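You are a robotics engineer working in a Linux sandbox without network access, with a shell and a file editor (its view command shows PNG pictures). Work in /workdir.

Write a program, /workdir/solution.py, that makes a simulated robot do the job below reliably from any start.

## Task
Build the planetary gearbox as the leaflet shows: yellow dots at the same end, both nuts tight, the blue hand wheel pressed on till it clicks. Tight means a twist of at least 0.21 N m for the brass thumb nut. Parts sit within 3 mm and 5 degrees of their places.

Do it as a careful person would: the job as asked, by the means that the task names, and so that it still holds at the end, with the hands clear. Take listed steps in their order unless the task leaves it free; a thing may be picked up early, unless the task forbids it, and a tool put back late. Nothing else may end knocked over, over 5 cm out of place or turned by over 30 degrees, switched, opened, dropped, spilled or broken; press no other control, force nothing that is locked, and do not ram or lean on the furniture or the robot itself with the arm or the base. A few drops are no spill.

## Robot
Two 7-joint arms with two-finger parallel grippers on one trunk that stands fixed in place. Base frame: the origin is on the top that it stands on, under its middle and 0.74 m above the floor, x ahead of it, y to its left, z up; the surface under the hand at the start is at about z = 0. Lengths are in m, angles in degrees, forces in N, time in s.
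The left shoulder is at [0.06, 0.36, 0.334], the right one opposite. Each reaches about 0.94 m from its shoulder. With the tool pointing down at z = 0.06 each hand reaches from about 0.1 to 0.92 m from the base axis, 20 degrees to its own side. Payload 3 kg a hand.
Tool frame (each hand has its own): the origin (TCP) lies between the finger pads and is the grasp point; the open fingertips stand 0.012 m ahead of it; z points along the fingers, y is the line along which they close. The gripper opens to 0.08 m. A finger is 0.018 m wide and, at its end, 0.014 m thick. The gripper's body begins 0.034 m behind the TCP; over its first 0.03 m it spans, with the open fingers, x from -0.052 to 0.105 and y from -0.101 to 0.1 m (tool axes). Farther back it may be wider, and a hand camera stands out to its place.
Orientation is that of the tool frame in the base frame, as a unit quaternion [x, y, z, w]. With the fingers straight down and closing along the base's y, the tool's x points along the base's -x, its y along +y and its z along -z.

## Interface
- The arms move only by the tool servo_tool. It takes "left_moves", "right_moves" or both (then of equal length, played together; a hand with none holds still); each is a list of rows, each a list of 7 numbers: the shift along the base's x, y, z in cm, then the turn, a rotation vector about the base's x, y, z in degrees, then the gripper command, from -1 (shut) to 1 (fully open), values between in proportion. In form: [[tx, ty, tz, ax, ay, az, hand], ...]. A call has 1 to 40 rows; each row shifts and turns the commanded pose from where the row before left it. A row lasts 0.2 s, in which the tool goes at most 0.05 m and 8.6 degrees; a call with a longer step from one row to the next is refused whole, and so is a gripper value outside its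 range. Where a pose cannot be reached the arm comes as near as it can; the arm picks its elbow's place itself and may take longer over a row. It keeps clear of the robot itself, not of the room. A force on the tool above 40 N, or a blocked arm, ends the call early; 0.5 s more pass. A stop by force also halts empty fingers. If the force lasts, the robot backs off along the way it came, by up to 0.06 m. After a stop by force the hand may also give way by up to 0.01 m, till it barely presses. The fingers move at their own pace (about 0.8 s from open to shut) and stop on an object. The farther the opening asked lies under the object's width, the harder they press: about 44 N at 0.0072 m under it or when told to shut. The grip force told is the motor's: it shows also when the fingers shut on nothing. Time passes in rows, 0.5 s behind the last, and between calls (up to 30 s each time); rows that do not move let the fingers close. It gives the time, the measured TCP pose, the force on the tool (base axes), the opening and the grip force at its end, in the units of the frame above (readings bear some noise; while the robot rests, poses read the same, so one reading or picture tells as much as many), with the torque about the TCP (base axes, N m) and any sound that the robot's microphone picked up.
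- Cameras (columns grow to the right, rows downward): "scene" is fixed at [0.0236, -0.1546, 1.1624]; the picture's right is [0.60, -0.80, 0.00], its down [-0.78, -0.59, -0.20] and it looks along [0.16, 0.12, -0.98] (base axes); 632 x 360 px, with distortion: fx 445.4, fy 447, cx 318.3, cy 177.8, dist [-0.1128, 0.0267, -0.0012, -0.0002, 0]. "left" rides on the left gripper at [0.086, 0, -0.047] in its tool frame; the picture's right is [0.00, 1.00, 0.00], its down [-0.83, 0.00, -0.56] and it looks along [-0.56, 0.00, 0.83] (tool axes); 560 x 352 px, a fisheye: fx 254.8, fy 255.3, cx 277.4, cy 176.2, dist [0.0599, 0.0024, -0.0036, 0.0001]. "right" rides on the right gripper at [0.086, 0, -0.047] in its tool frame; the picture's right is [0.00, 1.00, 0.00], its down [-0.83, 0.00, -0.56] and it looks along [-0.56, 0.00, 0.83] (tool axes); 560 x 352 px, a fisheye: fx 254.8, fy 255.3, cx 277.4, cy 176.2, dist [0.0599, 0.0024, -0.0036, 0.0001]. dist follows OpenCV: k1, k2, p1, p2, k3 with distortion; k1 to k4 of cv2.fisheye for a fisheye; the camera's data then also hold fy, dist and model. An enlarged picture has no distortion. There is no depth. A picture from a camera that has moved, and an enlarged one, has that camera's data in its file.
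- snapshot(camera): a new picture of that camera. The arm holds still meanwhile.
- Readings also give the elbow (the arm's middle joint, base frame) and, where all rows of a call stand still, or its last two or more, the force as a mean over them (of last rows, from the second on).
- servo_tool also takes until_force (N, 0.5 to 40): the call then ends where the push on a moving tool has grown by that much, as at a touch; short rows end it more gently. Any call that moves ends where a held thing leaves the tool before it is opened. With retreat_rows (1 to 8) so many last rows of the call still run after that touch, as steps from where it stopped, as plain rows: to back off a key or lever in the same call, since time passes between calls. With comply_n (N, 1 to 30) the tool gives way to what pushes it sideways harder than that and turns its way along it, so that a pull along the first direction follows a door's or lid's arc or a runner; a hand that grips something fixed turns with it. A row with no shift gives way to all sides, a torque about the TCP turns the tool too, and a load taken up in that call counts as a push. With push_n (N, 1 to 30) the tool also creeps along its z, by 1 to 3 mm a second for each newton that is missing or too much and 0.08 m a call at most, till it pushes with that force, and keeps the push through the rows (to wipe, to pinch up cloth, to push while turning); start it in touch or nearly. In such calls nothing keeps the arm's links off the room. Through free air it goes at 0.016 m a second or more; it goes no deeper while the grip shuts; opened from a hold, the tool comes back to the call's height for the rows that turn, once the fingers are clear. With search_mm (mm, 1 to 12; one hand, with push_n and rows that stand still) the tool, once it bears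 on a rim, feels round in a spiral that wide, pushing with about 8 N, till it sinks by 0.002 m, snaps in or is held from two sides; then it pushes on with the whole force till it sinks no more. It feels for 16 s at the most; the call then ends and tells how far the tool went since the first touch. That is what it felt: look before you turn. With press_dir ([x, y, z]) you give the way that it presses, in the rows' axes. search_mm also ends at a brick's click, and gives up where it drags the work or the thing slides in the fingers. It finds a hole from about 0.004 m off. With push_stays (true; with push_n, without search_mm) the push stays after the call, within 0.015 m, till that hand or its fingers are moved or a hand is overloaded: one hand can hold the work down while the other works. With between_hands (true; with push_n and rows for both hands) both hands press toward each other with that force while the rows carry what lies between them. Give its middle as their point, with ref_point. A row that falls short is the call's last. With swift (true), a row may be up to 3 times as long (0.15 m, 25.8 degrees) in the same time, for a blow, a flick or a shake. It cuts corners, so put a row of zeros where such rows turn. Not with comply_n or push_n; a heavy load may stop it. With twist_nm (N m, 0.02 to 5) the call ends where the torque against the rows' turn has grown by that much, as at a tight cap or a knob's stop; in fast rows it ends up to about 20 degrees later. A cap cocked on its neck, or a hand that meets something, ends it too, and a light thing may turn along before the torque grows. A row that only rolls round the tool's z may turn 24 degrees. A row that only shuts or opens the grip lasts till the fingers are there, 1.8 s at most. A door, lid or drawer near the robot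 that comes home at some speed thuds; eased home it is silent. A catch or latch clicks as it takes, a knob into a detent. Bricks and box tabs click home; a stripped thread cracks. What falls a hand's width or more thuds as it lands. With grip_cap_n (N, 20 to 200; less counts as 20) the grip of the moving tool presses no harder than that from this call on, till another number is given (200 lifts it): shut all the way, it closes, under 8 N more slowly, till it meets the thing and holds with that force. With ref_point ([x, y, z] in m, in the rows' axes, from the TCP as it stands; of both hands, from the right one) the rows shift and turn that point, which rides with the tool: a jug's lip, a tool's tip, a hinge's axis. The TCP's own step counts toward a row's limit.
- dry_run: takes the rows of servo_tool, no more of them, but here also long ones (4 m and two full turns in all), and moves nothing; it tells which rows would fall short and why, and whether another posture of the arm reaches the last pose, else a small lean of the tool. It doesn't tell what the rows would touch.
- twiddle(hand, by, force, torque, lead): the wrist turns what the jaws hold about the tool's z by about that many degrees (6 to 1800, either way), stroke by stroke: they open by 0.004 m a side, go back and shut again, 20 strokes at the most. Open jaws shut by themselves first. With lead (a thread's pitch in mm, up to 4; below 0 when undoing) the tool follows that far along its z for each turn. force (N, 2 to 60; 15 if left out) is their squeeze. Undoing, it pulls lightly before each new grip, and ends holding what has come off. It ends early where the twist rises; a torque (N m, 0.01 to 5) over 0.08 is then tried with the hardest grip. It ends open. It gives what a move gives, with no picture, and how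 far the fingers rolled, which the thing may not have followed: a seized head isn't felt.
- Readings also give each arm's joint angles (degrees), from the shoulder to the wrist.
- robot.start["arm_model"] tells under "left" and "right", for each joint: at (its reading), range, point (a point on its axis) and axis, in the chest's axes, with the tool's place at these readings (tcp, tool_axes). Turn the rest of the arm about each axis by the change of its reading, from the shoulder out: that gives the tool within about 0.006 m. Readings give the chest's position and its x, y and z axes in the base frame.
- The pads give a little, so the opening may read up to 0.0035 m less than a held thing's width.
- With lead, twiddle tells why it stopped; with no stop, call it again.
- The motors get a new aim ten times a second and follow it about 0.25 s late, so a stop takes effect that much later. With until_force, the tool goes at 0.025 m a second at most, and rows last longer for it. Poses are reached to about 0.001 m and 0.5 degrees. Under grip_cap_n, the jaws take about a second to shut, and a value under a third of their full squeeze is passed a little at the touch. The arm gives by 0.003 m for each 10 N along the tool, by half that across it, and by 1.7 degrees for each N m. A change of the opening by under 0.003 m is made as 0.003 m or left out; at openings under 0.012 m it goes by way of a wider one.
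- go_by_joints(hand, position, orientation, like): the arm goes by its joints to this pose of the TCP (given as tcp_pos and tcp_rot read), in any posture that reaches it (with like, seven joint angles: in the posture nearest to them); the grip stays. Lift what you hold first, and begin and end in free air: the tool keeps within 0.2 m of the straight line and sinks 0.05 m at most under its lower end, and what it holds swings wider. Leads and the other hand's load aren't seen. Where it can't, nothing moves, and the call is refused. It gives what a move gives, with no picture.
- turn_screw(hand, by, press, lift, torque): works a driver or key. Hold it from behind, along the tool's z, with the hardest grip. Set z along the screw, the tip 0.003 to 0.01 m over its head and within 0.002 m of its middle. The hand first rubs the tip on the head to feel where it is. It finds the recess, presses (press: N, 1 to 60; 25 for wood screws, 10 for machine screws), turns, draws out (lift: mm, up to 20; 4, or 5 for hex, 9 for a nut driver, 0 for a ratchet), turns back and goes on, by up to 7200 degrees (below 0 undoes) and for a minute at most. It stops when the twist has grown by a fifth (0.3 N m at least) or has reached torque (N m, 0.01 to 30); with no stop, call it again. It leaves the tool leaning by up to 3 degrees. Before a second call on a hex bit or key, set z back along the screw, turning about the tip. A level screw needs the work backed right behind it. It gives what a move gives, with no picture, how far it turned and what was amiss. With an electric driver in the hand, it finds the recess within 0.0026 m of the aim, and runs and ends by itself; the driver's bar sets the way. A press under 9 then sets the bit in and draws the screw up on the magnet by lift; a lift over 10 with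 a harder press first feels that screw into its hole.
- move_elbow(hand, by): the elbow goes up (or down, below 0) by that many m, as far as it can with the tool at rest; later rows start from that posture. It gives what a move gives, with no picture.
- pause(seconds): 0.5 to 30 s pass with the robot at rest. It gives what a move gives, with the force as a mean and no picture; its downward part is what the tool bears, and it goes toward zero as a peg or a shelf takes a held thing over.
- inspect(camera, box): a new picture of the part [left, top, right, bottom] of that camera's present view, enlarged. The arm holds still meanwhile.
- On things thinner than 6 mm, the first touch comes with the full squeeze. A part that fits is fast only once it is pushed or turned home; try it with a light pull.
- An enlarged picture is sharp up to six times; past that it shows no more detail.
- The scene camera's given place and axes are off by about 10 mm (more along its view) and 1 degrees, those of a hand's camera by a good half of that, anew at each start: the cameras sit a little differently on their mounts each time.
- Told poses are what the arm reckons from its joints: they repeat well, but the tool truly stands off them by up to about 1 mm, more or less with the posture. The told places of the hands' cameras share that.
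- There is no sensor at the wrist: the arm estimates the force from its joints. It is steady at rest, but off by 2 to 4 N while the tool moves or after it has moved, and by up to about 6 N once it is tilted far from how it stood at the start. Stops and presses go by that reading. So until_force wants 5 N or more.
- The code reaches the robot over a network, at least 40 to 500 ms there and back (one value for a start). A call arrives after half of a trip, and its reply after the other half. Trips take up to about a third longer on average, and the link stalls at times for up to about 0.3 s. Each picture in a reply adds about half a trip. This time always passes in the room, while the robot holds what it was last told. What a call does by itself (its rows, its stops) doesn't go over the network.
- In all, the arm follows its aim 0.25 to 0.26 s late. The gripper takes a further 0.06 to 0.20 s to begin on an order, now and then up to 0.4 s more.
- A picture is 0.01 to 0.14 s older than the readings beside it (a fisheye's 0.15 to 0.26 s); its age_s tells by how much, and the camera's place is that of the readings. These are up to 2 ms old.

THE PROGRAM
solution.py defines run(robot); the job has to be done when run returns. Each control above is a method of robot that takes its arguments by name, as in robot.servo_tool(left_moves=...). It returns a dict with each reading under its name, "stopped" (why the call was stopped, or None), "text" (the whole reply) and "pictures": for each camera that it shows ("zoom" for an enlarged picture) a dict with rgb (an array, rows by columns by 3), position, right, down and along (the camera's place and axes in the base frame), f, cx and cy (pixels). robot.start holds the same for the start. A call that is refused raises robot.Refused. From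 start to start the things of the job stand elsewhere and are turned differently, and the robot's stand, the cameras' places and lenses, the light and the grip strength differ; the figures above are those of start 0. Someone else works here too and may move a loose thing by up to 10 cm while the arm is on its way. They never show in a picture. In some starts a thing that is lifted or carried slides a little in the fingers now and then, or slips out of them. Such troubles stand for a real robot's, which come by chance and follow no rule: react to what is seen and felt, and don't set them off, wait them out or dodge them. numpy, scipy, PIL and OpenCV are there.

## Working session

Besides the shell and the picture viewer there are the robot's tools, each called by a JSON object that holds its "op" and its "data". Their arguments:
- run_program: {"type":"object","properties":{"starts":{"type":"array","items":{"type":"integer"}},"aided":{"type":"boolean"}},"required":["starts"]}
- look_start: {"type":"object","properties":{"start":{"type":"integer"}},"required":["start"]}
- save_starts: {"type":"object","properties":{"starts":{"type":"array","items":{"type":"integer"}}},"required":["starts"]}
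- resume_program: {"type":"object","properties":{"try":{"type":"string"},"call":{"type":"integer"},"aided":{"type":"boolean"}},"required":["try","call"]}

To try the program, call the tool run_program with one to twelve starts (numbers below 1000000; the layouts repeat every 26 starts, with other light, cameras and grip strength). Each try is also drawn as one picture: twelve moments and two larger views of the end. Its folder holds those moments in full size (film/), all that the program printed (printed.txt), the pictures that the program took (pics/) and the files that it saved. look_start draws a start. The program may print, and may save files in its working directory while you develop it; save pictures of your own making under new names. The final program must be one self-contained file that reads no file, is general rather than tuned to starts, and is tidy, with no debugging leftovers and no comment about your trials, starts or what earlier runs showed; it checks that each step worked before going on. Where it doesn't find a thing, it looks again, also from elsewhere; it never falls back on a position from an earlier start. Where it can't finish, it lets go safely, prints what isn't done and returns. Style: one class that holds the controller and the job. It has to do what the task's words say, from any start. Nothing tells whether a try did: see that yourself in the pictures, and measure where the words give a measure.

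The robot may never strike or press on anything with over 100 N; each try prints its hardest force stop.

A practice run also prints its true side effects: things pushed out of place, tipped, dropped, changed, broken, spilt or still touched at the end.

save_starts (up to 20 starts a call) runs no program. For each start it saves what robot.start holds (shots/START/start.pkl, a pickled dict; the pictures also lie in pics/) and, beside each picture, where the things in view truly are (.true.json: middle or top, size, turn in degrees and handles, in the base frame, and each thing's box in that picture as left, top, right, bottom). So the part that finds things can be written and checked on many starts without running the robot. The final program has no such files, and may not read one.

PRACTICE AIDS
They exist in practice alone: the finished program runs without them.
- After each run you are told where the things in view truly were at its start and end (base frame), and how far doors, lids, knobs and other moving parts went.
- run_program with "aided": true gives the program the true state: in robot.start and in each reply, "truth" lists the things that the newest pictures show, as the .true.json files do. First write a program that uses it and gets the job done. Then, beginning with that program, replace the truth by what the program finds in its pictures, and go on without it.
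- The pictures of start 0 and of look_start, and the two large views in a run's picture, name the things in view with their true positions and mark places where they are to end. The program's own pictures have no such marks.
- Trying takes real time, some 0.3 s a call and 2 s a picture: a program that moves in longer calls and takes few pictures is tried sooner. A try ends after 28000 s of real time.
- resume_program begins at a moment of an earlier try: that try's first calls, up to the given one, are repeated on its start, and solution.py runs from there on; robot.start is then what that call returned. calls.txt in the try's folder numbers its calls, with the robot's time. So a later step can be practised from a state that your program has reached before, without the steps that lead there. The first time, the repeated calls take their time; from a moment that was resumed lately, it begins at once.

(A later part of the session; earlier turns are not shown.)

```bash
cd /workdir; cat src/a_head.py src/b_motion.py
```

```text
"""Builds the planetary gearbox of the leaflet with two arms and their hand cameras.

Parts are found by fitting their edges to enlarged pictures. Before each part goes
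on, the same camera measures both the part in the fingers and the base under it.
Lengths are in m and angles in degrees, but the shapes of the parts are in mm.
"""
from types import SimpleNamespace

import cv2
import numpy as np
from scipy import ndimage
from scipy.optimize import least_squares
from scipy.spatial.distance import cdist
from scipy.spatial.transform import Rotation

MM = 0.001
HANDS = ('left', 'right')


# ---------------------------------------------------------------- geometry

def turn(axis, degrees):
    """Rotation matrices about a base axis."""
    a = np.radians(np.asarray(degrees, float))
    i, j = {'x': (1, 2), 'y': (2, 0), 'z': (0, 1)}[axis]
    m = np.tile(np.eye(3), a.shape + (1, 1))
    m[..., i, i] = m[..., j, j] = np.cos(a)
    m[..., j, i] = np.sin(a)
    m[..., i, j] = -np.sin(a)
    return m


def frame(position=(0, 0, 0), rotation=np.eye(3)):
    """Poses as 4 x 4 matrices."""
    shape = np.broadcast_shapes(np.shape(position)[:-1], np.shape(rotation)[:-2])
    pose = np.tile(np.eye(4), shape + (1, 1))
    pose[..., :3, :3], pose[..., :3, 3] = rotation, position
    return pose


def upright(position, yaw=0.0):
    return frame(position, turn('z', yaw))


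def on_table(pose):
    return upright(pose[:3, 3] * [1, 1, 0], yaw_of(pose))


def pointing_down(position, yaw=0.0, lean=0.0):
    """Tool poses; at yaw 0 the camera looks along +x, and lean turns it downward."""
    return frame(position, turn('z', yaw) @ turn('y', 180.0 + np.asarray(lean)))


def shifted(pose, by):
    return frame(pose[..., :3, 3] + by, pose[..., :3, :3])


def swung(pose, degrees):
    """Poses turned about the upright through their own origin."""
    return frame(pose[:3, 3], turn('z', degrees) @ pose[:3, :3])


def raised(pose, by):
    return shifted(pose, [0, 0, by])


def nudged(pose, step):
    """A pose shifted along its own axes and turned about them (radians)."""
    return pose @ frame(step[:3], Rotation.from_rotvec(step[3:]).as_matrix())


def difference(a, b):
    """The step for nudged() that leads from pose a to pose b."""
    d = inverse(a) @ b
    return np.r_[d[:3, 3], Rotation.from_matrix(d[:3, :3]).as_rotvec()]


def inverse(pose):
    return np.linalg.inv(pose)


def transposed(m):
    return np.swapaxes(m, -1, -2)


def carry(pose, points):
    return points @ transposed(pose[..., :3, :3]) + pose[..., None, :3, 3]


def yaw_of(pose):
    return np.degrees(np.arctan2(-pose[..., 0, 1], pose[..., 1, 1]))


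def length(v):
    return np.linalg.norm(v, axis=-1)


def unit(v):
    return v / (length(v)[..., None] + 1e-12)


def heading(degrees):
    a = np.radians(degrees)
    return np.stack([np.cos(a), np.sin(a), 0 * a], -1)


def apart(a, b):
    """Level distance between two poses."""
    return length(a[..., :2, 3] - b[..., :2, 3])


def lattice(*axes):
    return np.stack(np.meshgrid(*axes, indexing='ij'), -1).reshape(-1, len(axes)).astype(float)


# ---------------------------------------------------------------- the parts

ALWAYS, NEAR, FAR = 0, 1, -1  # on which side of a part an edge shows


def circle(radius, z, at=(0, 0), side=ALWAYS, span=(0, 360), count=40):
    """Edge samples: point, tangent and side."""
    a = span[0] + (np.arange(count) + 0.5) / count * (span[1] - span[0])
    return np.c_[(heading(a) * radius + [*at, z]) * MM, heading(a + 90), np.full(count, side)]


def line(a, b, z, side=ALWAYS, count=12):
    a, b = np.array([*a, z]) * MM, np.array([*b, z]) * MM
    points = a + (np.arange(count)[:, None] + 0.5) / count * (b - a)
    return np.c_[points, np.tile([*unit(b - a), side], (count, 1))]


def shape(edges, columns, **more):
    """A part: its edges, and the upright columns (x, y, radius, foot, top) that fill it."""
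    columns = np.array(columns, float) * MM
    return SimpleNamespace(edges=np.concatenate(edges), columns=columns, height=columns[:, 4].max(),
                           radius=(length(columns[:, :2]) + columns[:, 2]).max(), **more)


POSTS = ((70, 0), (-62, 0))
PINS = [tuple(27 * heading(a)[:2]) for a in (0, 120, 240)]
PLATE = ((89.8, -54.8), (89.8, 54.8), (-89.8, 54.8), (-89.8, -54.8))
BRIDGE_EDGES = [circle(4.5, 8, (53, 0), count=20),
                circle(11.4, 7.8, POSTS[0], FAR, (-110, 110), 16), circle(11.4, 7.8, POSTS[1], FAR, (70, 290), 16),
                circle(11.4, 0.3, POSTS[0], NEAR, (-110, 110), 16), circle(11.4, 0.3, POSTS[1], NEAR, (70, 290), 16),
                *[line(a, b, z, side) for z, side in ((7.8, FAR), (0.3, NEAR)) for a, b in (
                    ((34, -9.9), (62, -9.9)), ((62, 9.9), (34, 9.9)),
                    ((-54, -9.9), (-34, -9.9)), ((-34, 9.9), (-54, 9.9)))],
                *[circle(4.2, 7, post, count=12) for post in POSTS]]
BRIDGE_COLUMNS = [(x, 0, 11.4, 0, 8) for x in (-62, -51, -40, -29, 29, 39, 49, 60, 70)]
RING_EDGES = [circle(48.3, 9.7, count=80), circle(48.3, 0.5, side=NEAR, count=80), circle(44.2, 10, count=80)]
RING_COLUMNS = [(0, 0, 48.5, 20, 24.3)]

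# Redness, blueness and brightness against the table: the usual values, and how far they may stray.
TINTS = {
    'yellow': ((0.09, -0.32, -0.1), (0.08, 0.14, 0.9)),
    'brass': ((0.15, -0.3, -0.2), (0.12, 0.14, 1.3)),
    'orange': ((0.32, -0.15, -0.2), (0.15, 0.11, 0.9)),
    'red': ((0.52, -0.03, -0.6), (0.25, 0.1, 0.9)),
    'green': ((-0.28, -0.25, -0.7), (0.18, 0.16, 1.0)),
    'blue': ((-0.22, 0.18, -0.1), (0.13, 0.12, 1.0)),
    'white': ((0, 0, 0.2), (0.05, 0.07, 0.65)),
    'grey': ((0, 0.02, -0.35), (0.06, 0.08, 0.6)),
    'steel': ((0, 0, 0.2), (0.05, 0.1, 1.2)),
    'black': ((0, 0, -1.4), (0.08, 0.12, 0.9)),
}

# mark: height, then circles (x, y, radius) by which a part is spotted on the table.
# tints: radii of rings round the mark, and their colours.
# grip: width between the pads, and height of the TCP over the part's foot.
PARTS = {
    'base': shape(
        [circle(6.1, 14, (74.5, -36), count=32), circle(4, 43.6, count=20),
         *[circle(4, 30.6, pin, count=20) for pin in PINS], *[circle(3.0, 98.8, post, count=16) for post in POSTS],
         *[line(PLATE[i - 1], PLATE[i], z, side, 30) for i in range(4) for z, side in ((12.8, FAR), (3.6, NEAR))]],
        [(0, 0, 4, 0, 45), *[(*pin, 4, 0, 32) for pin in PINS], *[(*post, 4, 0, 99) for post in POSTS],
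         *[(x, y, 12, 0, 12) for x, y in lattice(np.linspace(-79, 79, 9), np.linspace(-44, 44, 5))]],
        mark=(14, (74.5, -36), (6.1,)), tints=((3, 'yellow'), (11, 'black')), count=1),
    'sun gear': shape(
        [circle(7.1, 19), circle(4.5, 18.8), circle(7.4, 10, side=NEAR), circle(9.5, 9.8)],
        [(0, 0, 7.4, 0, 19), (0, 0, 13.5, 0, 8)],
        mark=(19, (0, 0), (7.3, 4.4)), tints=((5.9, 'yellow'),), count=1, grip=(14.8, 23.5)),
    'planet gear': shape(
        [circle(8.7, 19), circle(4.6, 18.9), circle(9, 10, side=NEAR), circle(12.3, 10)],
        [(0, 0, 9, 0, 19), (0, 0, 16.5, 0, 8)],
        mark=(19, (0, 0), (8.8, 4.4)), tints=((6.6, 'orange'),), count=6, grip=(18, 23.5)),
    'lower ring gear': shape(
        [*RING_EDGES, circle(9.5, 43.3), circle(2.8, 63.8, count=12)],
        [*RING_COLUMNS, (0, 0, 13.5, 34, 41), (0, 0, 4, 43, 64)],
        mark=(10, (0, 0), (48.3,)), tints=((46.2, 'white'),), count=1, grip=(8, 57.5)),
    'spacer sleeve': shape(
        [circle(8.8, 25), circle(5.5, 25.4), circle(4.3, 24.2), circle(8.8, 0.4, side=NEAR)],
        [(0, 0, 8.8, 0, 25.4)],
        mark=(25, (0, 0), (8.8, 4.8)), tints=((7.1, 'steel'),), count=4, grip=(17.6, 28)),
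    'pin bridge': shape(
        [*BRIDGE_EDGES, circle(14, 8), *[circle(4, 25.2, pin, count=12) for pin in PINS],
         *[circle(32, z, side=side, span=(a, a + 130), count=24)
           for a in (25, 205) for z, side in ((7.8, FAR), (0.3, NEAR))]],
        [*BRIDGE_COLUMNS, (0, 0, 32, 0, 8), *[(*pin, 4, 0, 26) for pin in PINS]],
        mark=(8, (53, 0), (4.5,)), tints=((2, 'yellow'), (7.5, 'grey')), count=1, grip=(64, 14)),
    'upper ring gear': shape(
        [*RING_EDGES, circle(6.2, 53.3), circle(12.5, 24.3)],
        [*RING_COLUMNS, (0, 0, 7.5, 24, 53.3)],
        mark=(10, (0, 0), (48.3,)), tints=((46.2, 'green'),), count=1, grip=(15, 47)),
    'bearing bridge': shape(
        [*BRIDGE_EDGES, circle(17.6, 7.5), circle(10.4, 2.7),
         *[circle(23.7, z, side=side, span=(a, a + 120), count=24)
           for a in (30, 210) for z, side in ((7.8, FAR), (0.3, NEAR))]],
        [*BRIDGE_COLUMNS, (0, 0, 23.7, 0, 2.5)],
        mark=(8, (53, 0), (4.5,)), tints=((2, 'yellow'), (7.5, 'red')), count=1, grip=(47.4, 14)),
    'ball bearing': shape(
        [circle(17.3, 10.8), circle(14.5, 11), circle(10.5, 11), circle(7.7, 10.8), circle(17.5, 0.4, side=NEAR)],
        [(0, 0, 17.5, 0, 11)],
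        mark=(11, (0, 0), (17.3, 14.5, 10.5, 7.7)), tints=((16, 'steel'),), count=1, grip=(35, 18)),
    'thumb nut': shape(
        [circle(12.9, 15), circle(4.3, 15), circle(13.7, 5.3, side=NEAR)],
        [(0, 0, 14, 5, 15)],
        mark=(15, (0, 0), (13.4, 4.3)), tints=((9, 'brass'),), count=2, grip=(28, 17)),
    'hand wheel': shape(
        [circle(19.2, 19, side=FAR, count=60), circle(19.3, 18, side=NEAR), circle(19.5, 0.5, side=NEAR, count=60)],
        [(0, 0, 20, 0, 19.5)],
        mark=(19, (0, 0), (19.4,)), tints=((12, 'blue'),), count=1, grip=(39, 17)),
}

# The leaflet's steps: the part, its places on the base, the height of its foot when it is home and
# when it first meets what it goes onto, and how far it may be left to slide where the hand has no room.
STEPS = [SimpleNamespace(kind=kind, seat=upright(np.array([*place, home]) * MM),
                         entry=(entry - home) * MM, slide=slide * MM)
         for kind, places, home, entry, slide in (
             ('sun gear', [(0, 0)], 14, 45, 12),
             ('planet gear', PINS, 14, 32, 0),
             ('lower ring gear', [(0, 0)], 14, 32, 0),
             ('spacer sleeve', POSTS, 14, 99, 32),
             ('pin bridge', [(0, 0)], 39.1, 99, 0),
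             ('planet gear', PINS, 47.1, 66, 0),
             ('upper ring gear', [(0, 0)], 47.1, 66, 0),
             ('spacer sleeve', POSTS, 47.1, 99, 4),
             ('bearing bridge', [(0, 0)], 72.2, 101, 0),
             ('ball bearing', [(0, 0)], 74.9, 101, 0),
             ('thumb nut', POSTS, 79.9, 99, 0),
             ('hand wheel', [(0, 0)], 86.6, 101, 0))
         for place in places]
OVER_TABLE, OVER_POSTS = 0.08, 0.125  # heights of a part's foot from which it is lowered
PITCH, THREAD = 1.25 * MM, 8 * MM  # of the posts' thread: its pitch, and how far a nut runs down it
FREE_END = {'thumb nut': THREAD + 2.5 * MM, 'hand wheel': 10 * MM}  # heights at which these stop sliding
GIVE = 0.3 * MM  # how far the arm gives for each N
TIGHT = 0.22  # N m
TOOTH = {'planet gear': 360 / 15, 'lower ring gear': 360 / 42, 'upper ring gear': 360 / 42}
LEANS = (0, 15, -15, 30, -30, 45, 55)  # of the tool, in the order in which they are tried
DETOUR = 9.0  # what it costs to set a part down on its way, against the strain of awkward grips


# ---------------------------------------------------------------- the robot

JOINT_AXES = 'zyzyzyz'
CAMERA_TURN = np.array([[0, -0.8273, -0.5617], [1, 0, 0], [0, -0.5617, 0.8273]])
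PARKED = np.array([0, -40, 0, 100, 0, 80, -30.0])

# Balls that cover an arm: link (7 is the tool), centre in that link's frame, radius.
ARM_BALLS = np.array([
    *[(0, 0, y, 0, 0.06) for y in (-0.075, 0, 0.075)], (1, 0, 0, 0.11, 0.062), (1, 0, 0, 0.17, 0.06),
    (1, 0, 0, 0.23, 0.06), (2, 0.03, 0, -0.03, 0.06), *[(3, 0, y, 0, 0.056) for y in (-0.06, 0, 0.06)],
    (3, -0.06, 0, 0.06, 0.06), (3, -0.0825, 0, 0.12, 0.06), (4, 0, 0, -0.19, 0.06),
    *[(4, 0, y, z, r) for s in (-1, 1)
      for y, z, r in ((0.05 * s, -0.15, 0.04), (0.075 * s, -0.08, 0.035), (0.08 * s, 0, 0.05))],
    (5, 0, 0, 0, 0.055), (5, -0.088, 0, -0.01, 0.046), (5, -0.088, 0, 0.04, 0.046),
    (7, 0, 0, -0.125, 0.046), (7, 0, 0, -0.09, 0.036),
    *[(7, 0, y, z, 0.032) for y in (-0.072, -0.04, 0.04, 0.072) for z in (-0.085, -0.125)]])
ARM_LINKS = ARM_BALLS[:, 0].astype(int)

# Points on the gripper's body, its side box and its camera, and on one finger with the jaws shut.
BODY_POINTS = MM * np.concatenate([
    lattice(np.linspace(-16, 16, 5), np.linspace(-98, 98, 25), [-35]),
    lattice([-21, 21], np.linspace(-101, 101, 26), [-44, -60]),
    lattice([-10, 0, 10], [-102, 102], [-44, -60]),
    lattice([-52, -44, -36, -28], [-16, -8, 0, 8, 16], [-46]), lattice([-52], [-16, 0, 16], [-62, -82]),
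    [(x, y, z) for y in (-13, -4, 4, 13)
     for x, z in ((69, -62), (76, -57), (84, -52), (91, -47), (105, -57), (105, -68), (84, -82))],
    [(x, 0, -95 + x / 2.4) for x in range(30, 70, 7)]])
FINGER_POINTS = MM * np.concatenate([
    lattice(np.linspace(-9, 9, 5), np.linspace(0, 14, 4), [12]), lattice([-9, 0, 9], [0, 7, 14], [-5]),
    lattice([-10, 0, 10], [20], [-16]), lattice([-10, 0, 10], [12, 26], [-27])])

# Balls that cover the mast, and the foot of an arm (from the ground under its shoulder).
MAST_BALLS = np.array([(0, 0, 0.01, 0.055), (0, 0, 0.04, 0.053), (-0.05, 0, 0.95, 0.13),
                       *[(x, y, 0.105, 0.018) for x in np.linspace(-0.07, 0.058, 7) for y in (-0.015, 0.015)],
                       *[(-0.02 * z, 0, z, 0.026) for z in np.arange(0.13, 0.85, 0.03)]])
FOOT_BALLS = np.array([(0, 0, 0, 0.075), (0, 0, 0.04, 0.068), *[(0, 0, z, 0.059) for z in (0.08, 0.12, 0.16, 0.2, 0.24, 0.28)],
                       *[(x, y, 0.02, 0.055) for x in (-0.05, -0.1) for y in (-0.04, 0.04)], (-0.06, 0, 0.08, 0.06)])

# The map of the table top: corner, cell size and number of cells along x and y.
MAP_CORNER, MAP_CELL, MAP_SHAPE = np.array([0.0, -1.0]), 0.0025, (296, 680)
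MAP_POINTS = lattice(*[MAP_CORNER[i] + MAP_CELL * np.arange(MAP_SHAPE[i]) for i in (0, 1)], [0]).reshape(*MAP_SHAPE, 3)
MAP_X, MAP_Y = MAP_POINTS[..., 0], MAP_POINTS[..., 1]
MAP_MIDDLE = (np.abs(MAP_X - 0.27) < 0.17) & (np.abs(MAP_Y + 0.08) < 0.36)


# Where each hand first looks at the table.
SURVEY = {'left': [(0.17, 0.3), (0.46, 0.3), (0.46, 0.03), (0.17, 0.03)],
          'right': [(0.17, -0.24), (0.46, -0.24), (0.46, -0.5), (0.15, -0.52), (0.42, -0.74)]}


Stuck = RuntimeError


class GearboxBuilder:
    """The controller of both arms, and the job."""

    def __init__(self, robot):
        self.robot = robot
        self.now = robot.start
        self.random = np.random.default_rng(0)
        self.arms = {hand: self.arm_of(hand) for hand in HANDS}
        self.loose = []      # parts seen on the table
        self.fitted = []     # (kind, pose on the base) of what is built
        self.base = None
        self.seen, self.bare = np.zeros((2, *MAP_SHAPE), bool)
        self.clutter = None  # distances to whatever is neither table nor a part
        self.views = []      # the wide views of the table
        self.last_seen = []  # where a part went missing
        self.refused = []    # (hand, posture) that did not work for the present step
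< truncated lines 322-399 >
        """How the tool shifts and turns (0.3 m to the radian) with each joint, for rows of joint angles."""
        poses = self.link_poses(hand, joints)
        axes = np.stack([poses[:, i, :3, 'xyz'.index(name)] for i, name in enumerate(JOINT_AXES)], 1)
        return np.concatenate([np.cross(axes, poses[:, 7:, :3, 3] - poses[:, :7, :3, 3]), 0.3 * axes], 2)

    def agility(self, hand, joints):
        """How far postures are from one in which the tool cannot move some way."""
        rates = self.rates(hand, joints)
        return np.sqrt(np.abs(np.linalg.eigvalsh(transposed(rates) @ rates)[:, 0]))

    def follow(self, hand, joints, pose):
        """The posture near another that reaches a pose close by; the last joint takes what it can."""
        ease = np.array([1, 1, 1, 1, 1, 1, 10]) * self.arms[hand].signs
        for _ in range(3):
            tool = self.link_poses(hand, joints)[0, 7]
            miss = np.r_[(pose - tool)[:3, 3], 0.3 * tool[:3, :3] @ difference(tool, pose)[3:]]
            joints = joints + np.abs(ease) * np.degrees(np.linalg.pinv(self.rates(hand, joints)[0].T * ease) @ miss)
        return joints

    def usable(self, hand, joints):
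        """Which postures are sound and unlike those that were refused."""
        joints = np.atleast_2d(joints)
        good = (joints[:, 5] < 140) & (joints[:, 3] > 32) & (self.agility(hand, joints) > 0.05)
        for side, bad in self.refused:
            good &= (side != hand) | (length(joints - bad) > 25)
        return good

    # ------------------------------------------------------------ clearance

    @staticmethod
    def other(hand):
        return HANDS[1 - HANDS.index(hand)]

    @staticmethod
    def hand_points(opening):
        finger = FINGER_POINTS + [0, opening / 2, 0]
        return np.concatenate([BODY_POINTS, finger, finger * [1, -1, 1]])

    @staticmethod
    def columns_of(kind, pose):
        """The columns of a part that stands at a pose."""
        columns = PARTS[kind].columns
        feet = carry(pose, columns[:, [0, 1, 3]])
        return np.c_[feet[:, :2], columns[:, 2], feet[:, 2], feet[:, 2] + columns[:, 4] - columns[:, 3]]

    def columns(self, without=None):
        """The columns of all known parts."""
        things = [(part.kind, part.pose) for part in self.loose if part is not without]
        if self.base is not None:
            things += [('base', self.base)] + [(kind, self.base @ seat) for kind, seat in self.fitted]
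        return np.concatenate([np.empty((0, 5))] + [self.columns_of(*thing) for thing in things])

    def ball_centres(self, poses):
        links = poses[:, ARM_LINKS]
        return np.einsum('nkij,kj->nki', links[..., :3, :3], ARM_BALLS[:, 1:4]) + links[..., :3, 3]

    def robot_balls(self, hand, other_joints=None):
        """Balls that cover what this hand's arm must keep off: mast, feet and the other arm."""
        other = self.other(hand)
        poses = self.link_poses(other, self.joints(other) if other_joints is None else other_joints)
        gripper = carry(poses[0, 7], np.array([[0, -0.06, -0.03], [0, 0, -0.03], [0, 0.06, -0.03], [0.07, 0, -0.06]]))
        feet = [FOOT_BALLS + [*self.arms[side].shoulder[:2], 0, 0] for side in HANDS]
        return np.concatenate([MAST_BALLS, np.c_[self.ball_centres(poses)[0], ARM_BALLS[:, 4]],
                               np.c_[gripper, np.full(4, 0.055)], *feet])

    @staticmethod
    def ball_gap(points, radii, balls):
        """Least gap between balls and each row of points."""
        flat = points.reshape(-1, 3)
        reach = balls[:, 3:] + np.max(radii) + 0.06
        balls = balls[((balls[:, :3] > flat.min(0) - reach) & (balls[:, :3] < flat.max(0) + reach)).all(1)]
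        if not len(balls):
            return np.full(len(points), 0.06)
        return ((cdist(flat, balls[:, :3]) - balls[:, 3]).min(1).reshape(points.shape[:2]) - radii).min(1)

    @staticmethod
    def column_gap(points, radii, columns):
        """Least gap between columns, taken as reaching down to the table, and each row of points."""
        flat = points.reshape(-1, 3)
        reach = np.max(radii) + 0.06
        low, high = flat.min(0) - reach, flat.max(0) + reach
        columns = columns[((columns[:, :2] + columns[:, 2:3] > low[:2]) & (columns[:, :2] - columns[:, 2:3] < high[:2])).all(1)
                          & (columns[:, 4] > low[2])]
        if not len(columns):
            return np.full(len(points), 0.06)
        beside, above = cdist(flat[:, :2], columns[:, :2]) - columns[:, 2], flat[:, 2:] - columns[:, 4]
        gap = np.where((beside > 0) & (above > 0), np.hypot(beside, above), np.maximum(beside, above))
        return (gap.min(1).reshape(points.shape[:2]) - radii).min(1)

    def robot_gap(self, hand, points, radii, other_joints=None):
        """Least gap between each row of points and the rest of the robot, less the room that it keeps round itself."""
        balls = self.robot_balls(hand, other_joints)
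        balls[len(MAST_BALLS):, 3] += 0.01
        feet = np.array([[*arm.shoulder[:2], 0.098, 0, 0.155] for arm in self.arms.values()])
        return np.minimum(self.ball_gap(points, radii, balls), self.column_gap(points, radii, feet))

    def room_gap(self, points, radii):
        """Least gap between the walls or the clutter on the table and each row of points."""
        x, y, z = np.moveaxis(points, -1, 0)
        gap = np.minimum(np.minimum(self.wall_x - x, x + 0.45), y - self.wall_y)
        if self.clutter is None:
            near = np.minimum(z - 0.12, np.maximum((z - 1.3 * (x - 0.46)) / 1.64, z - 0.3))
        else:
            cells = (points.reshape(-1, 3) - [*MAP_CORNER, 0]).T / (2 * MAP_CELL)
            near = ndimage.map_coordinates(self.clutter, cells, order=1, mode='nearest').reshape(z.shape)
            near += np.maximum(np.maximum(z - 0.4, -x), 0)
        return (np.minimum(gap, near) - radii).min(1)

    def hand_gap(self, hand, poses, opening, columns, other_joints=None):
        """Gaps of the gripper at some poses: to the parts, and to the room and the robot."""
        points = carry(poses, self.hand_points(opening))
        table = points[:, :len(BODY_POINTS), 2].min(1)
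        robot = self.robot_gap(hand, points, 0, other_joints)
        return np.minimum(self.column_gap(points, 0, columns), table), np.minimum(self.room_gap(points, 0), robot)

    def arm_gap(self, hand, joints, other_joints=None):
        """Gap of the arm's links to the room, the parts and the rest of the robot."""
        centres, radii = self.ball_centres(self.link_poses(hand, joints)), ARM_BALLS[:, 4]
        moving, outer, inner = ARM_LINKS > 1, ARM_LINKS > 3, ARM_LINKS < 2
        own = length(centres[:, outer, None] - centres[:, None, inner]) - radii[outer, None] - radii[inner]
        return np.min([self.room_gap(centres[:, moving], radii[moving]), own.min((1, 2)) - 0.018,
                       self.robot_gap(hand, centres[:, moving], radii[moving], other_joints),
                       self.column_gap(centres[:, outer], radii[outer], self.columns()) + 0.02,
                       (centres[..., 2] - radii).min(1) - 0.02], 0)

    def travel_gap(self, hand, joints):
        """Gap of the whole arm and its load in free air."""
        arm = self.arms[hand]
        tools = self.link_poses(hand, joints)[:, 7]
        points = self.hand_points(arm.opening)[::3]
        if arm.load:
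            columns = PARTS[arm.load.kind].columns
            rim = columns[:, None, :3] * [1, 1, 0] + columns[:, None, 2:3] * heading(np.arange(0, 360, 30))
            points = np.r_[points, carry(arm.load.pose, rim.reshape(-1, 3))]
        points = carry(tools, points)
        return np.min([self.arm_gap(hand, joints), self.room_gap(points, 0), points[..., 2].min(1) - 0.05,
                       self.robot_gap(hand, points, 0),
                       self.column_gap(points, 0, self.columns())], 0)

    # ------------------------------------------------------------ planning

    def posture(self, hand, poses, other_joints=None):
        """The best (cost, joints) at the first pose from which the arm can follow the others, or None."""
        first = trail = cost = None
        for pose in poses:
            joints = self.solutions(hand, pose)
            joints = joints[self.usable(hand, joints)]
            if len(joints):
                gap = self.arm_gap(hand, joints, other_joints)
                joints, gap = joints[gap > 0.008], gap[gap > 0.008]
            if not len(joints):
                return None
            strain = (np.clip(1 - self.limit_room(hand, joints) / 20, 0, 1) ** 2
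                      + 2 * np.clip(1 - gap / 0.04, 0, 1) ** 2 + np.clip(1 - joints[:, 3] / 70, 0, 1)
                      + 3 * np.clip(1 - self.agility(hand, joints) / 0.1, 0, 1) ** 2 + 4 * (np.abs(joints[:, 4]) > 110))
            if first is None:
                first, trail = joints, joints
                cost = (strain + length(joints[:, [0, 2, 4]] * [0.3, 1, 1]) / 150
                        + length(joints - self.joints(hand)) / 500)
                continue
            steps = cdist(trail, joints)
            nearest, fits = steps.argmin(1), steps.min(1) < 40
            if not fits.any():
                return None
            first, trail, cost = first[fits], joints[nearest][fits], (cost + strain[nearest] / len(poses))[fits]
        return cost.min(), first[cost.argmin()]

    def way_is_free(self, hand, a, b):
        count = int(np.abs(b - a).max() / 2.5) + 3
        gap = self.travel_gap(hand, np.linspace(a, b, count))
        tips = self.link_poses(hand, np.linspace(a, b, count))[:, 7, :3, 3]
        straight = length(np.cross(tips - tips[0], unit(tips[-1] - tips[0]))).max() < 0.17
        wanted = np.minimum(0.02, np.minimum(gap[0] + 0.15 * length(tips - tips[0]),
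                                             gap[-1] + 0.15 * length(tips - tips[-1])) - 0.004)
        return (gap > wanted).all() and straight and tips[:, 2].min() > tips[[0, -1], 2].min() - 0.04

    def route(self, hand, goal, direct=True):
        """Postures that lead to the goal through free air, or None."""
        start = self.joints(hand)
        if direct and self.way_is_free(hand, start, goal):
            return [goal]
        from_start, to_goal = [[start]], [[goal]]
        for attempt in range(160):
            spread = min(attempt / 60, 1.0)
            ends = [side[self.random.integers(len(side))][-1] for side in (from_start, to_goal)]
            share = 0.5 + spread * self.random.uniform(-0.5, 0.5)
            via = ends[0] + share * (ends[1] - ends[0]) + spread * self.random.normal(0, 20, 7) * (attempt % 2)
            if not attempt % 2:
                tips = self.link_poses(hand, [*ends, via])[:, 7]
                place = tips[0, :3, 3] + share * (tips[1, :3, 3] - tips[0, :3, 3]) + spread * self.random.normal(0, 0.08, 3)
                place[2] = tips[:2, 2, 3].min() + 0.02 + 0.3 * spread * self.random.random()
                options = self.solutions(hand, frame(place, tips[2, :3, :3]))
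                if not len(options):
                    continue
                via = options[length(options - via).argmin()]
            if self.limit_room(hand, via) < 3 or not self.usable(hand, via)[0] or self.travel_gap(hand, via)[0] < 0.02:
                continue
            links = []
            for side in (from_start, to_goal):
                nearest = sorted(side, key=lambda way: length(way[-1] - via) + 60 * len(way))[:2]
                way = next((way for way in nearest if self.way_is_free(hand, way[-1], via)), None)
                if way:
                    links.append(way + [via])
                    side.append(links[-1])
            if len(links) == 2:
                return links[0][1:] + links[1][-2::-1]
        return None

    # ------------------------------------------------------------ moving

    def take_reply(self, hand, reply):
        """Keeps a move's readings, and tells why it was stopped, if it was."""
        self.now = reply
        if reply['stopped']:
            self.arms[hand].aim = self.tool(hand)
        return reply['stopped']

    def travel(self, hand, goal):
        """Takes the arm through free air to a posture, and tells whether it got there."""
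        for attempt in range(4):
            if np.abs(goal - self.joints(hand)).max() < 0.5:
                return True
            route = self.route(hand, goal, direct=attempt == 0)
            if route is None:
                break
            try:
                for joints in route:
                    pose = self.link_poses(hand, joints)[0, 7]
                    reply = self.robot.go_by_joints(
                        hand=hand, position=pose[:3, 3].tolist(), like=joints.tolist(),
                        orientation=Rotation.from_matrix(pose[:3, :3]).as_quat().tolist())
                    self.arms[hand].aim = pose
                    if self.take_reply(hand, reply):
                        self.refused += [(hand, joints), (hand, goal)]
                        return False
                return True
            except self.robot.Refused:
                self.refused.append((hand, joints))
        self.refused.append((hand, goal))
        return False

    def can_reach(self, hand, pose):
        """Asks the robot whether the tool can go straight to a pose from the present posture."""
        reply = self.robot.dry_run(**{hand + '_moves': self.rows(hand, pose, 0.1)})
        if 'fall short' in reply['text']:
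            self.refused.append((hand, self.joints(hand)))
        return 'fall short' not in reply['text']

    def rows(self, hand, pose, speed=0.15):
        """Rows that take the commanded pose straight to another."""
        arm = self.arms[hand]
        shift = pose[:3, 3] - arm.aim[:3, 3]
        twist = Rotation.from_matrix(pose[:3, :3] @ arm.aim[:3, :3].T).as_rotvec(degrees=True)
        count = int(np.clip(np.ceil(max(length(shift) / (0.2 * speed), length(twist) / 8)), 1, 36))
        return [[*(100 * shift / count).tolist(), *(twist / count).tolist(), arm.opening / 0.04 - 1]] * count

    def still(self, hand, count):
        return [[0] * 6 + [self.arms[hand].opening / 0.04 - 1]] * count

    def servo(self, hand, rows, **options):
        """Plays rows, and tells why they were stopped, if they were."""
        arm = self.arms[hand]
        for row in rows:
            arm.aim = frame(arm.aim[:3, 3] + np.array(row[:3]) / 100,
                            Rotation.from_rotvec(row[3:6], degrees=True).as_matrix() @ arm.aim[:3, :3])
        return self.take_reply(hand, self.robot.servo_tool(**{hand + '_moves': rows}, **options))

    def move(self, hand, pose, speed=0.15, rest=0, **options):
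        return self.servo(hand, self.rows(hand, pose, speed) + self.still(hand, rest), **options)

    def park(self, hand):
        return np.abs(self.joints(hand) - PARKED).max() < 8 or self.travel(hand, PARKED)
```

```bash
cd /workdir; sed -n 1,105p src/b_motion.py
```

```text
Stuck = RuntimeError


class GearboxBuilder:
    """The controller of both arms, and the job."""

    def __init__(self, robot):
        self.robot = robot
        self.now = robot.start
        self.random = np.random.default_rng(0)
        self.arms = {hand: self.arm_of(hand) for hand in HANDS}
        self.loose = []      # parts seen on the table
        self.fitted = []     # (kind, pose on the base) of what is built
        self.base = None
        self.seen, self.bare = np.zeros((2, *MAP_SHAPE), bool)
        self.clutter = None  # distances to whatever is neither table nor a part
        self.views = []      # the wide views of the table
        self.last_seen = []  # where a part went missing
        self.refused = []    # (hand, posture) that did not work for the present step
        self.regrips = 0     # how often the present step's part was gripped anew after it slid
        self.wall_x, self.wall_y = 0.70, -0.52

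    def note(self, *words):
        pass

    # ------------------------------------------------------------ kinematics

    def arm_of(self, hand):
        """Link lengths, camera and state of one arm."""
        model = self.now['arm_model'][hand]
        points = np.array(model['point'] + [model['tcp']]) + self.now['chest position']
        axes, signs, links = np.eye(3), [], []
        for i, name in enumerate(JOINT_AXES):
            signs.append(np.sign(axes[:, 'xyz'.index(name)] @ model['axis'][i]))
            axes = axes @ turn(name, signs[i] * model['at'][i])
            links.append(axes.T @ (points[i + 1] - points[i]))
        lens = self.now['pictures'][hand]
        offset = (lens['position'] - self.now[hand + '_tcp_pos']) @ self.camera_axes(lens) @ CAMERA_TURN.T
        return SimpleNamespace(
            shoulder=points[0], signs=np.array(signs), links=np.array(links), limits=np.array(model['range']),
            tool=axes.T @ np.array(model['tool_axes']).T, lens=lens, told_mount=frame(offset, CAMERA_TURN),
            mount=frame(offset, CAMERA_TURN), aim=self.tool(hand), opening=0.08, load=None)

    def tool(self, hand):
        return frame(self.now[hand + '_tcp_pos'], Rotation.from_quat(self.now[hand + '_tcp_rot']).as_matrix())

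    def joints(self, hand):
        return np.array(self.now[hand + '_joint angles'])

    def link_poses(self, hand, joints):
        """Poses of the seven links and the tool, for rows of joint angles."""
        arm = self.arms[hand]
        angles = np.atleast_2d(joints) * arm.signs
        axes, point, poses = np.eye(3), arm.shoulder, []
        for i, name in enumerate(JOINT_AXES):
            axes = axes @ turn(name, angles[:, i])
            poses.append(frame(point, axes))
            point = point + axes @ arm.links[i]
        return np.stack(poses + [frame(point, axes @ arm.tool)], 1)

    def solutions(self, hand, pose):
        """All postures that reach a tool pose, for a fine sweep of the last joint."""
        arm = self.arms[hand]
        upper, fore = arm.links[1] + arm.links[2], arm.links[3] + arm.links[4]
        roll = np.arange(*arm.limits[6], 2.0) * arm.signs[6]
        flange = pose[:3, :3] @ arm.tool.T
        wrist = flange @ turn('z', -roll)
        span = pose[:3, 3] - flange @ arm.links[6] - wrist @ arm.links[5] - arm.shoulder
        a, b = length(upper), length(fore)
        with np.errstate(invalid='ignore', divide='ignore'):
            elbow = np.degrees(np.arccos((length(span) ** 2 - a * a - b * b) / (2 * a * b))
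                               + np.arctan2(upper[0], upper[2]) - np.arctan2(fore[0], fore[2]))
            bend = turn('y', elbow)
            own, span, pin = unit(upper + bend @ fore), unit(span), wrist[:, :, 1]
            along, slant = (bend[:, :, 2] * own).sum(1), (pin * span).sum(1)
            across = pin - slant[:, None] * span
            swing = np.arccos(-along * slant / (np.sqrt(1 - along ** 2) * length(across)))[:, None]
            own_side, across, found = unit(bend[:, :, 2] - along[:, None] * own), unit(across), []
            for way in (1, -1):
                side = np.cos(swing) * across + way * np.sin(swing) * np.cross(span, across)
                top = (np.stack([span, side, np.cross(span, side)], 2)
                       @ np.stack([own, own_side, np.cross(own, own_side)], 1))
                rest = transposed(top @ bend) @ wrist
                for flip in (1, -1):
                    found.append(np.c_[np.degrees(np.c_[
                        np.arctan2(flip * top[:, 1, 2], flip * top[:, 0, 2]), flip * np.arccos(top[:, 2, 2]),
                        np.arctan2(flip * top[:, 2, 1], -flip * top[:, 2, 0]), np.radians(elbow),
                        np.arctan2(-rest[:, 0, 1], rest[:, 1, 1]), np.arctan2(-rest[:, 2, 0], rest[:, 2, 2])]), roll])
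            middle = arm.limits.mean(1)
            joints = (np.concatenate(found) * arm.signs - middle + 180) % 360 - 180 + middle
            return joints[self.limit_room(hand, joints) > 1.5]

    def limit_room(self, hand, joints):
        limits = self.arms[hand].limits
        return np.minimum(joints - limits[:, 0], limits[:, 1] - joints).min(-1)

    def rates(self, hand, joints):
        """How the tool shifts and turns (0.3 m to the radian) with each joint, for rows of joint angles."""
        poses = self.link_poses(hand, joints)
        axes = np.stack([poses[:, i, :3, 'xyz'.index(name)] for i, name in enumerate(JOINT_AXES)], 1)
        return np.concatenate([np.cross(axes, poses[:, 7:, :3, 3] - poses[:, :7, :3, 3]), 0.3 * axes], 2)

    def agility(self, hand, joints):
        """How far postures are from one in which the tool cannot move some way."""
```

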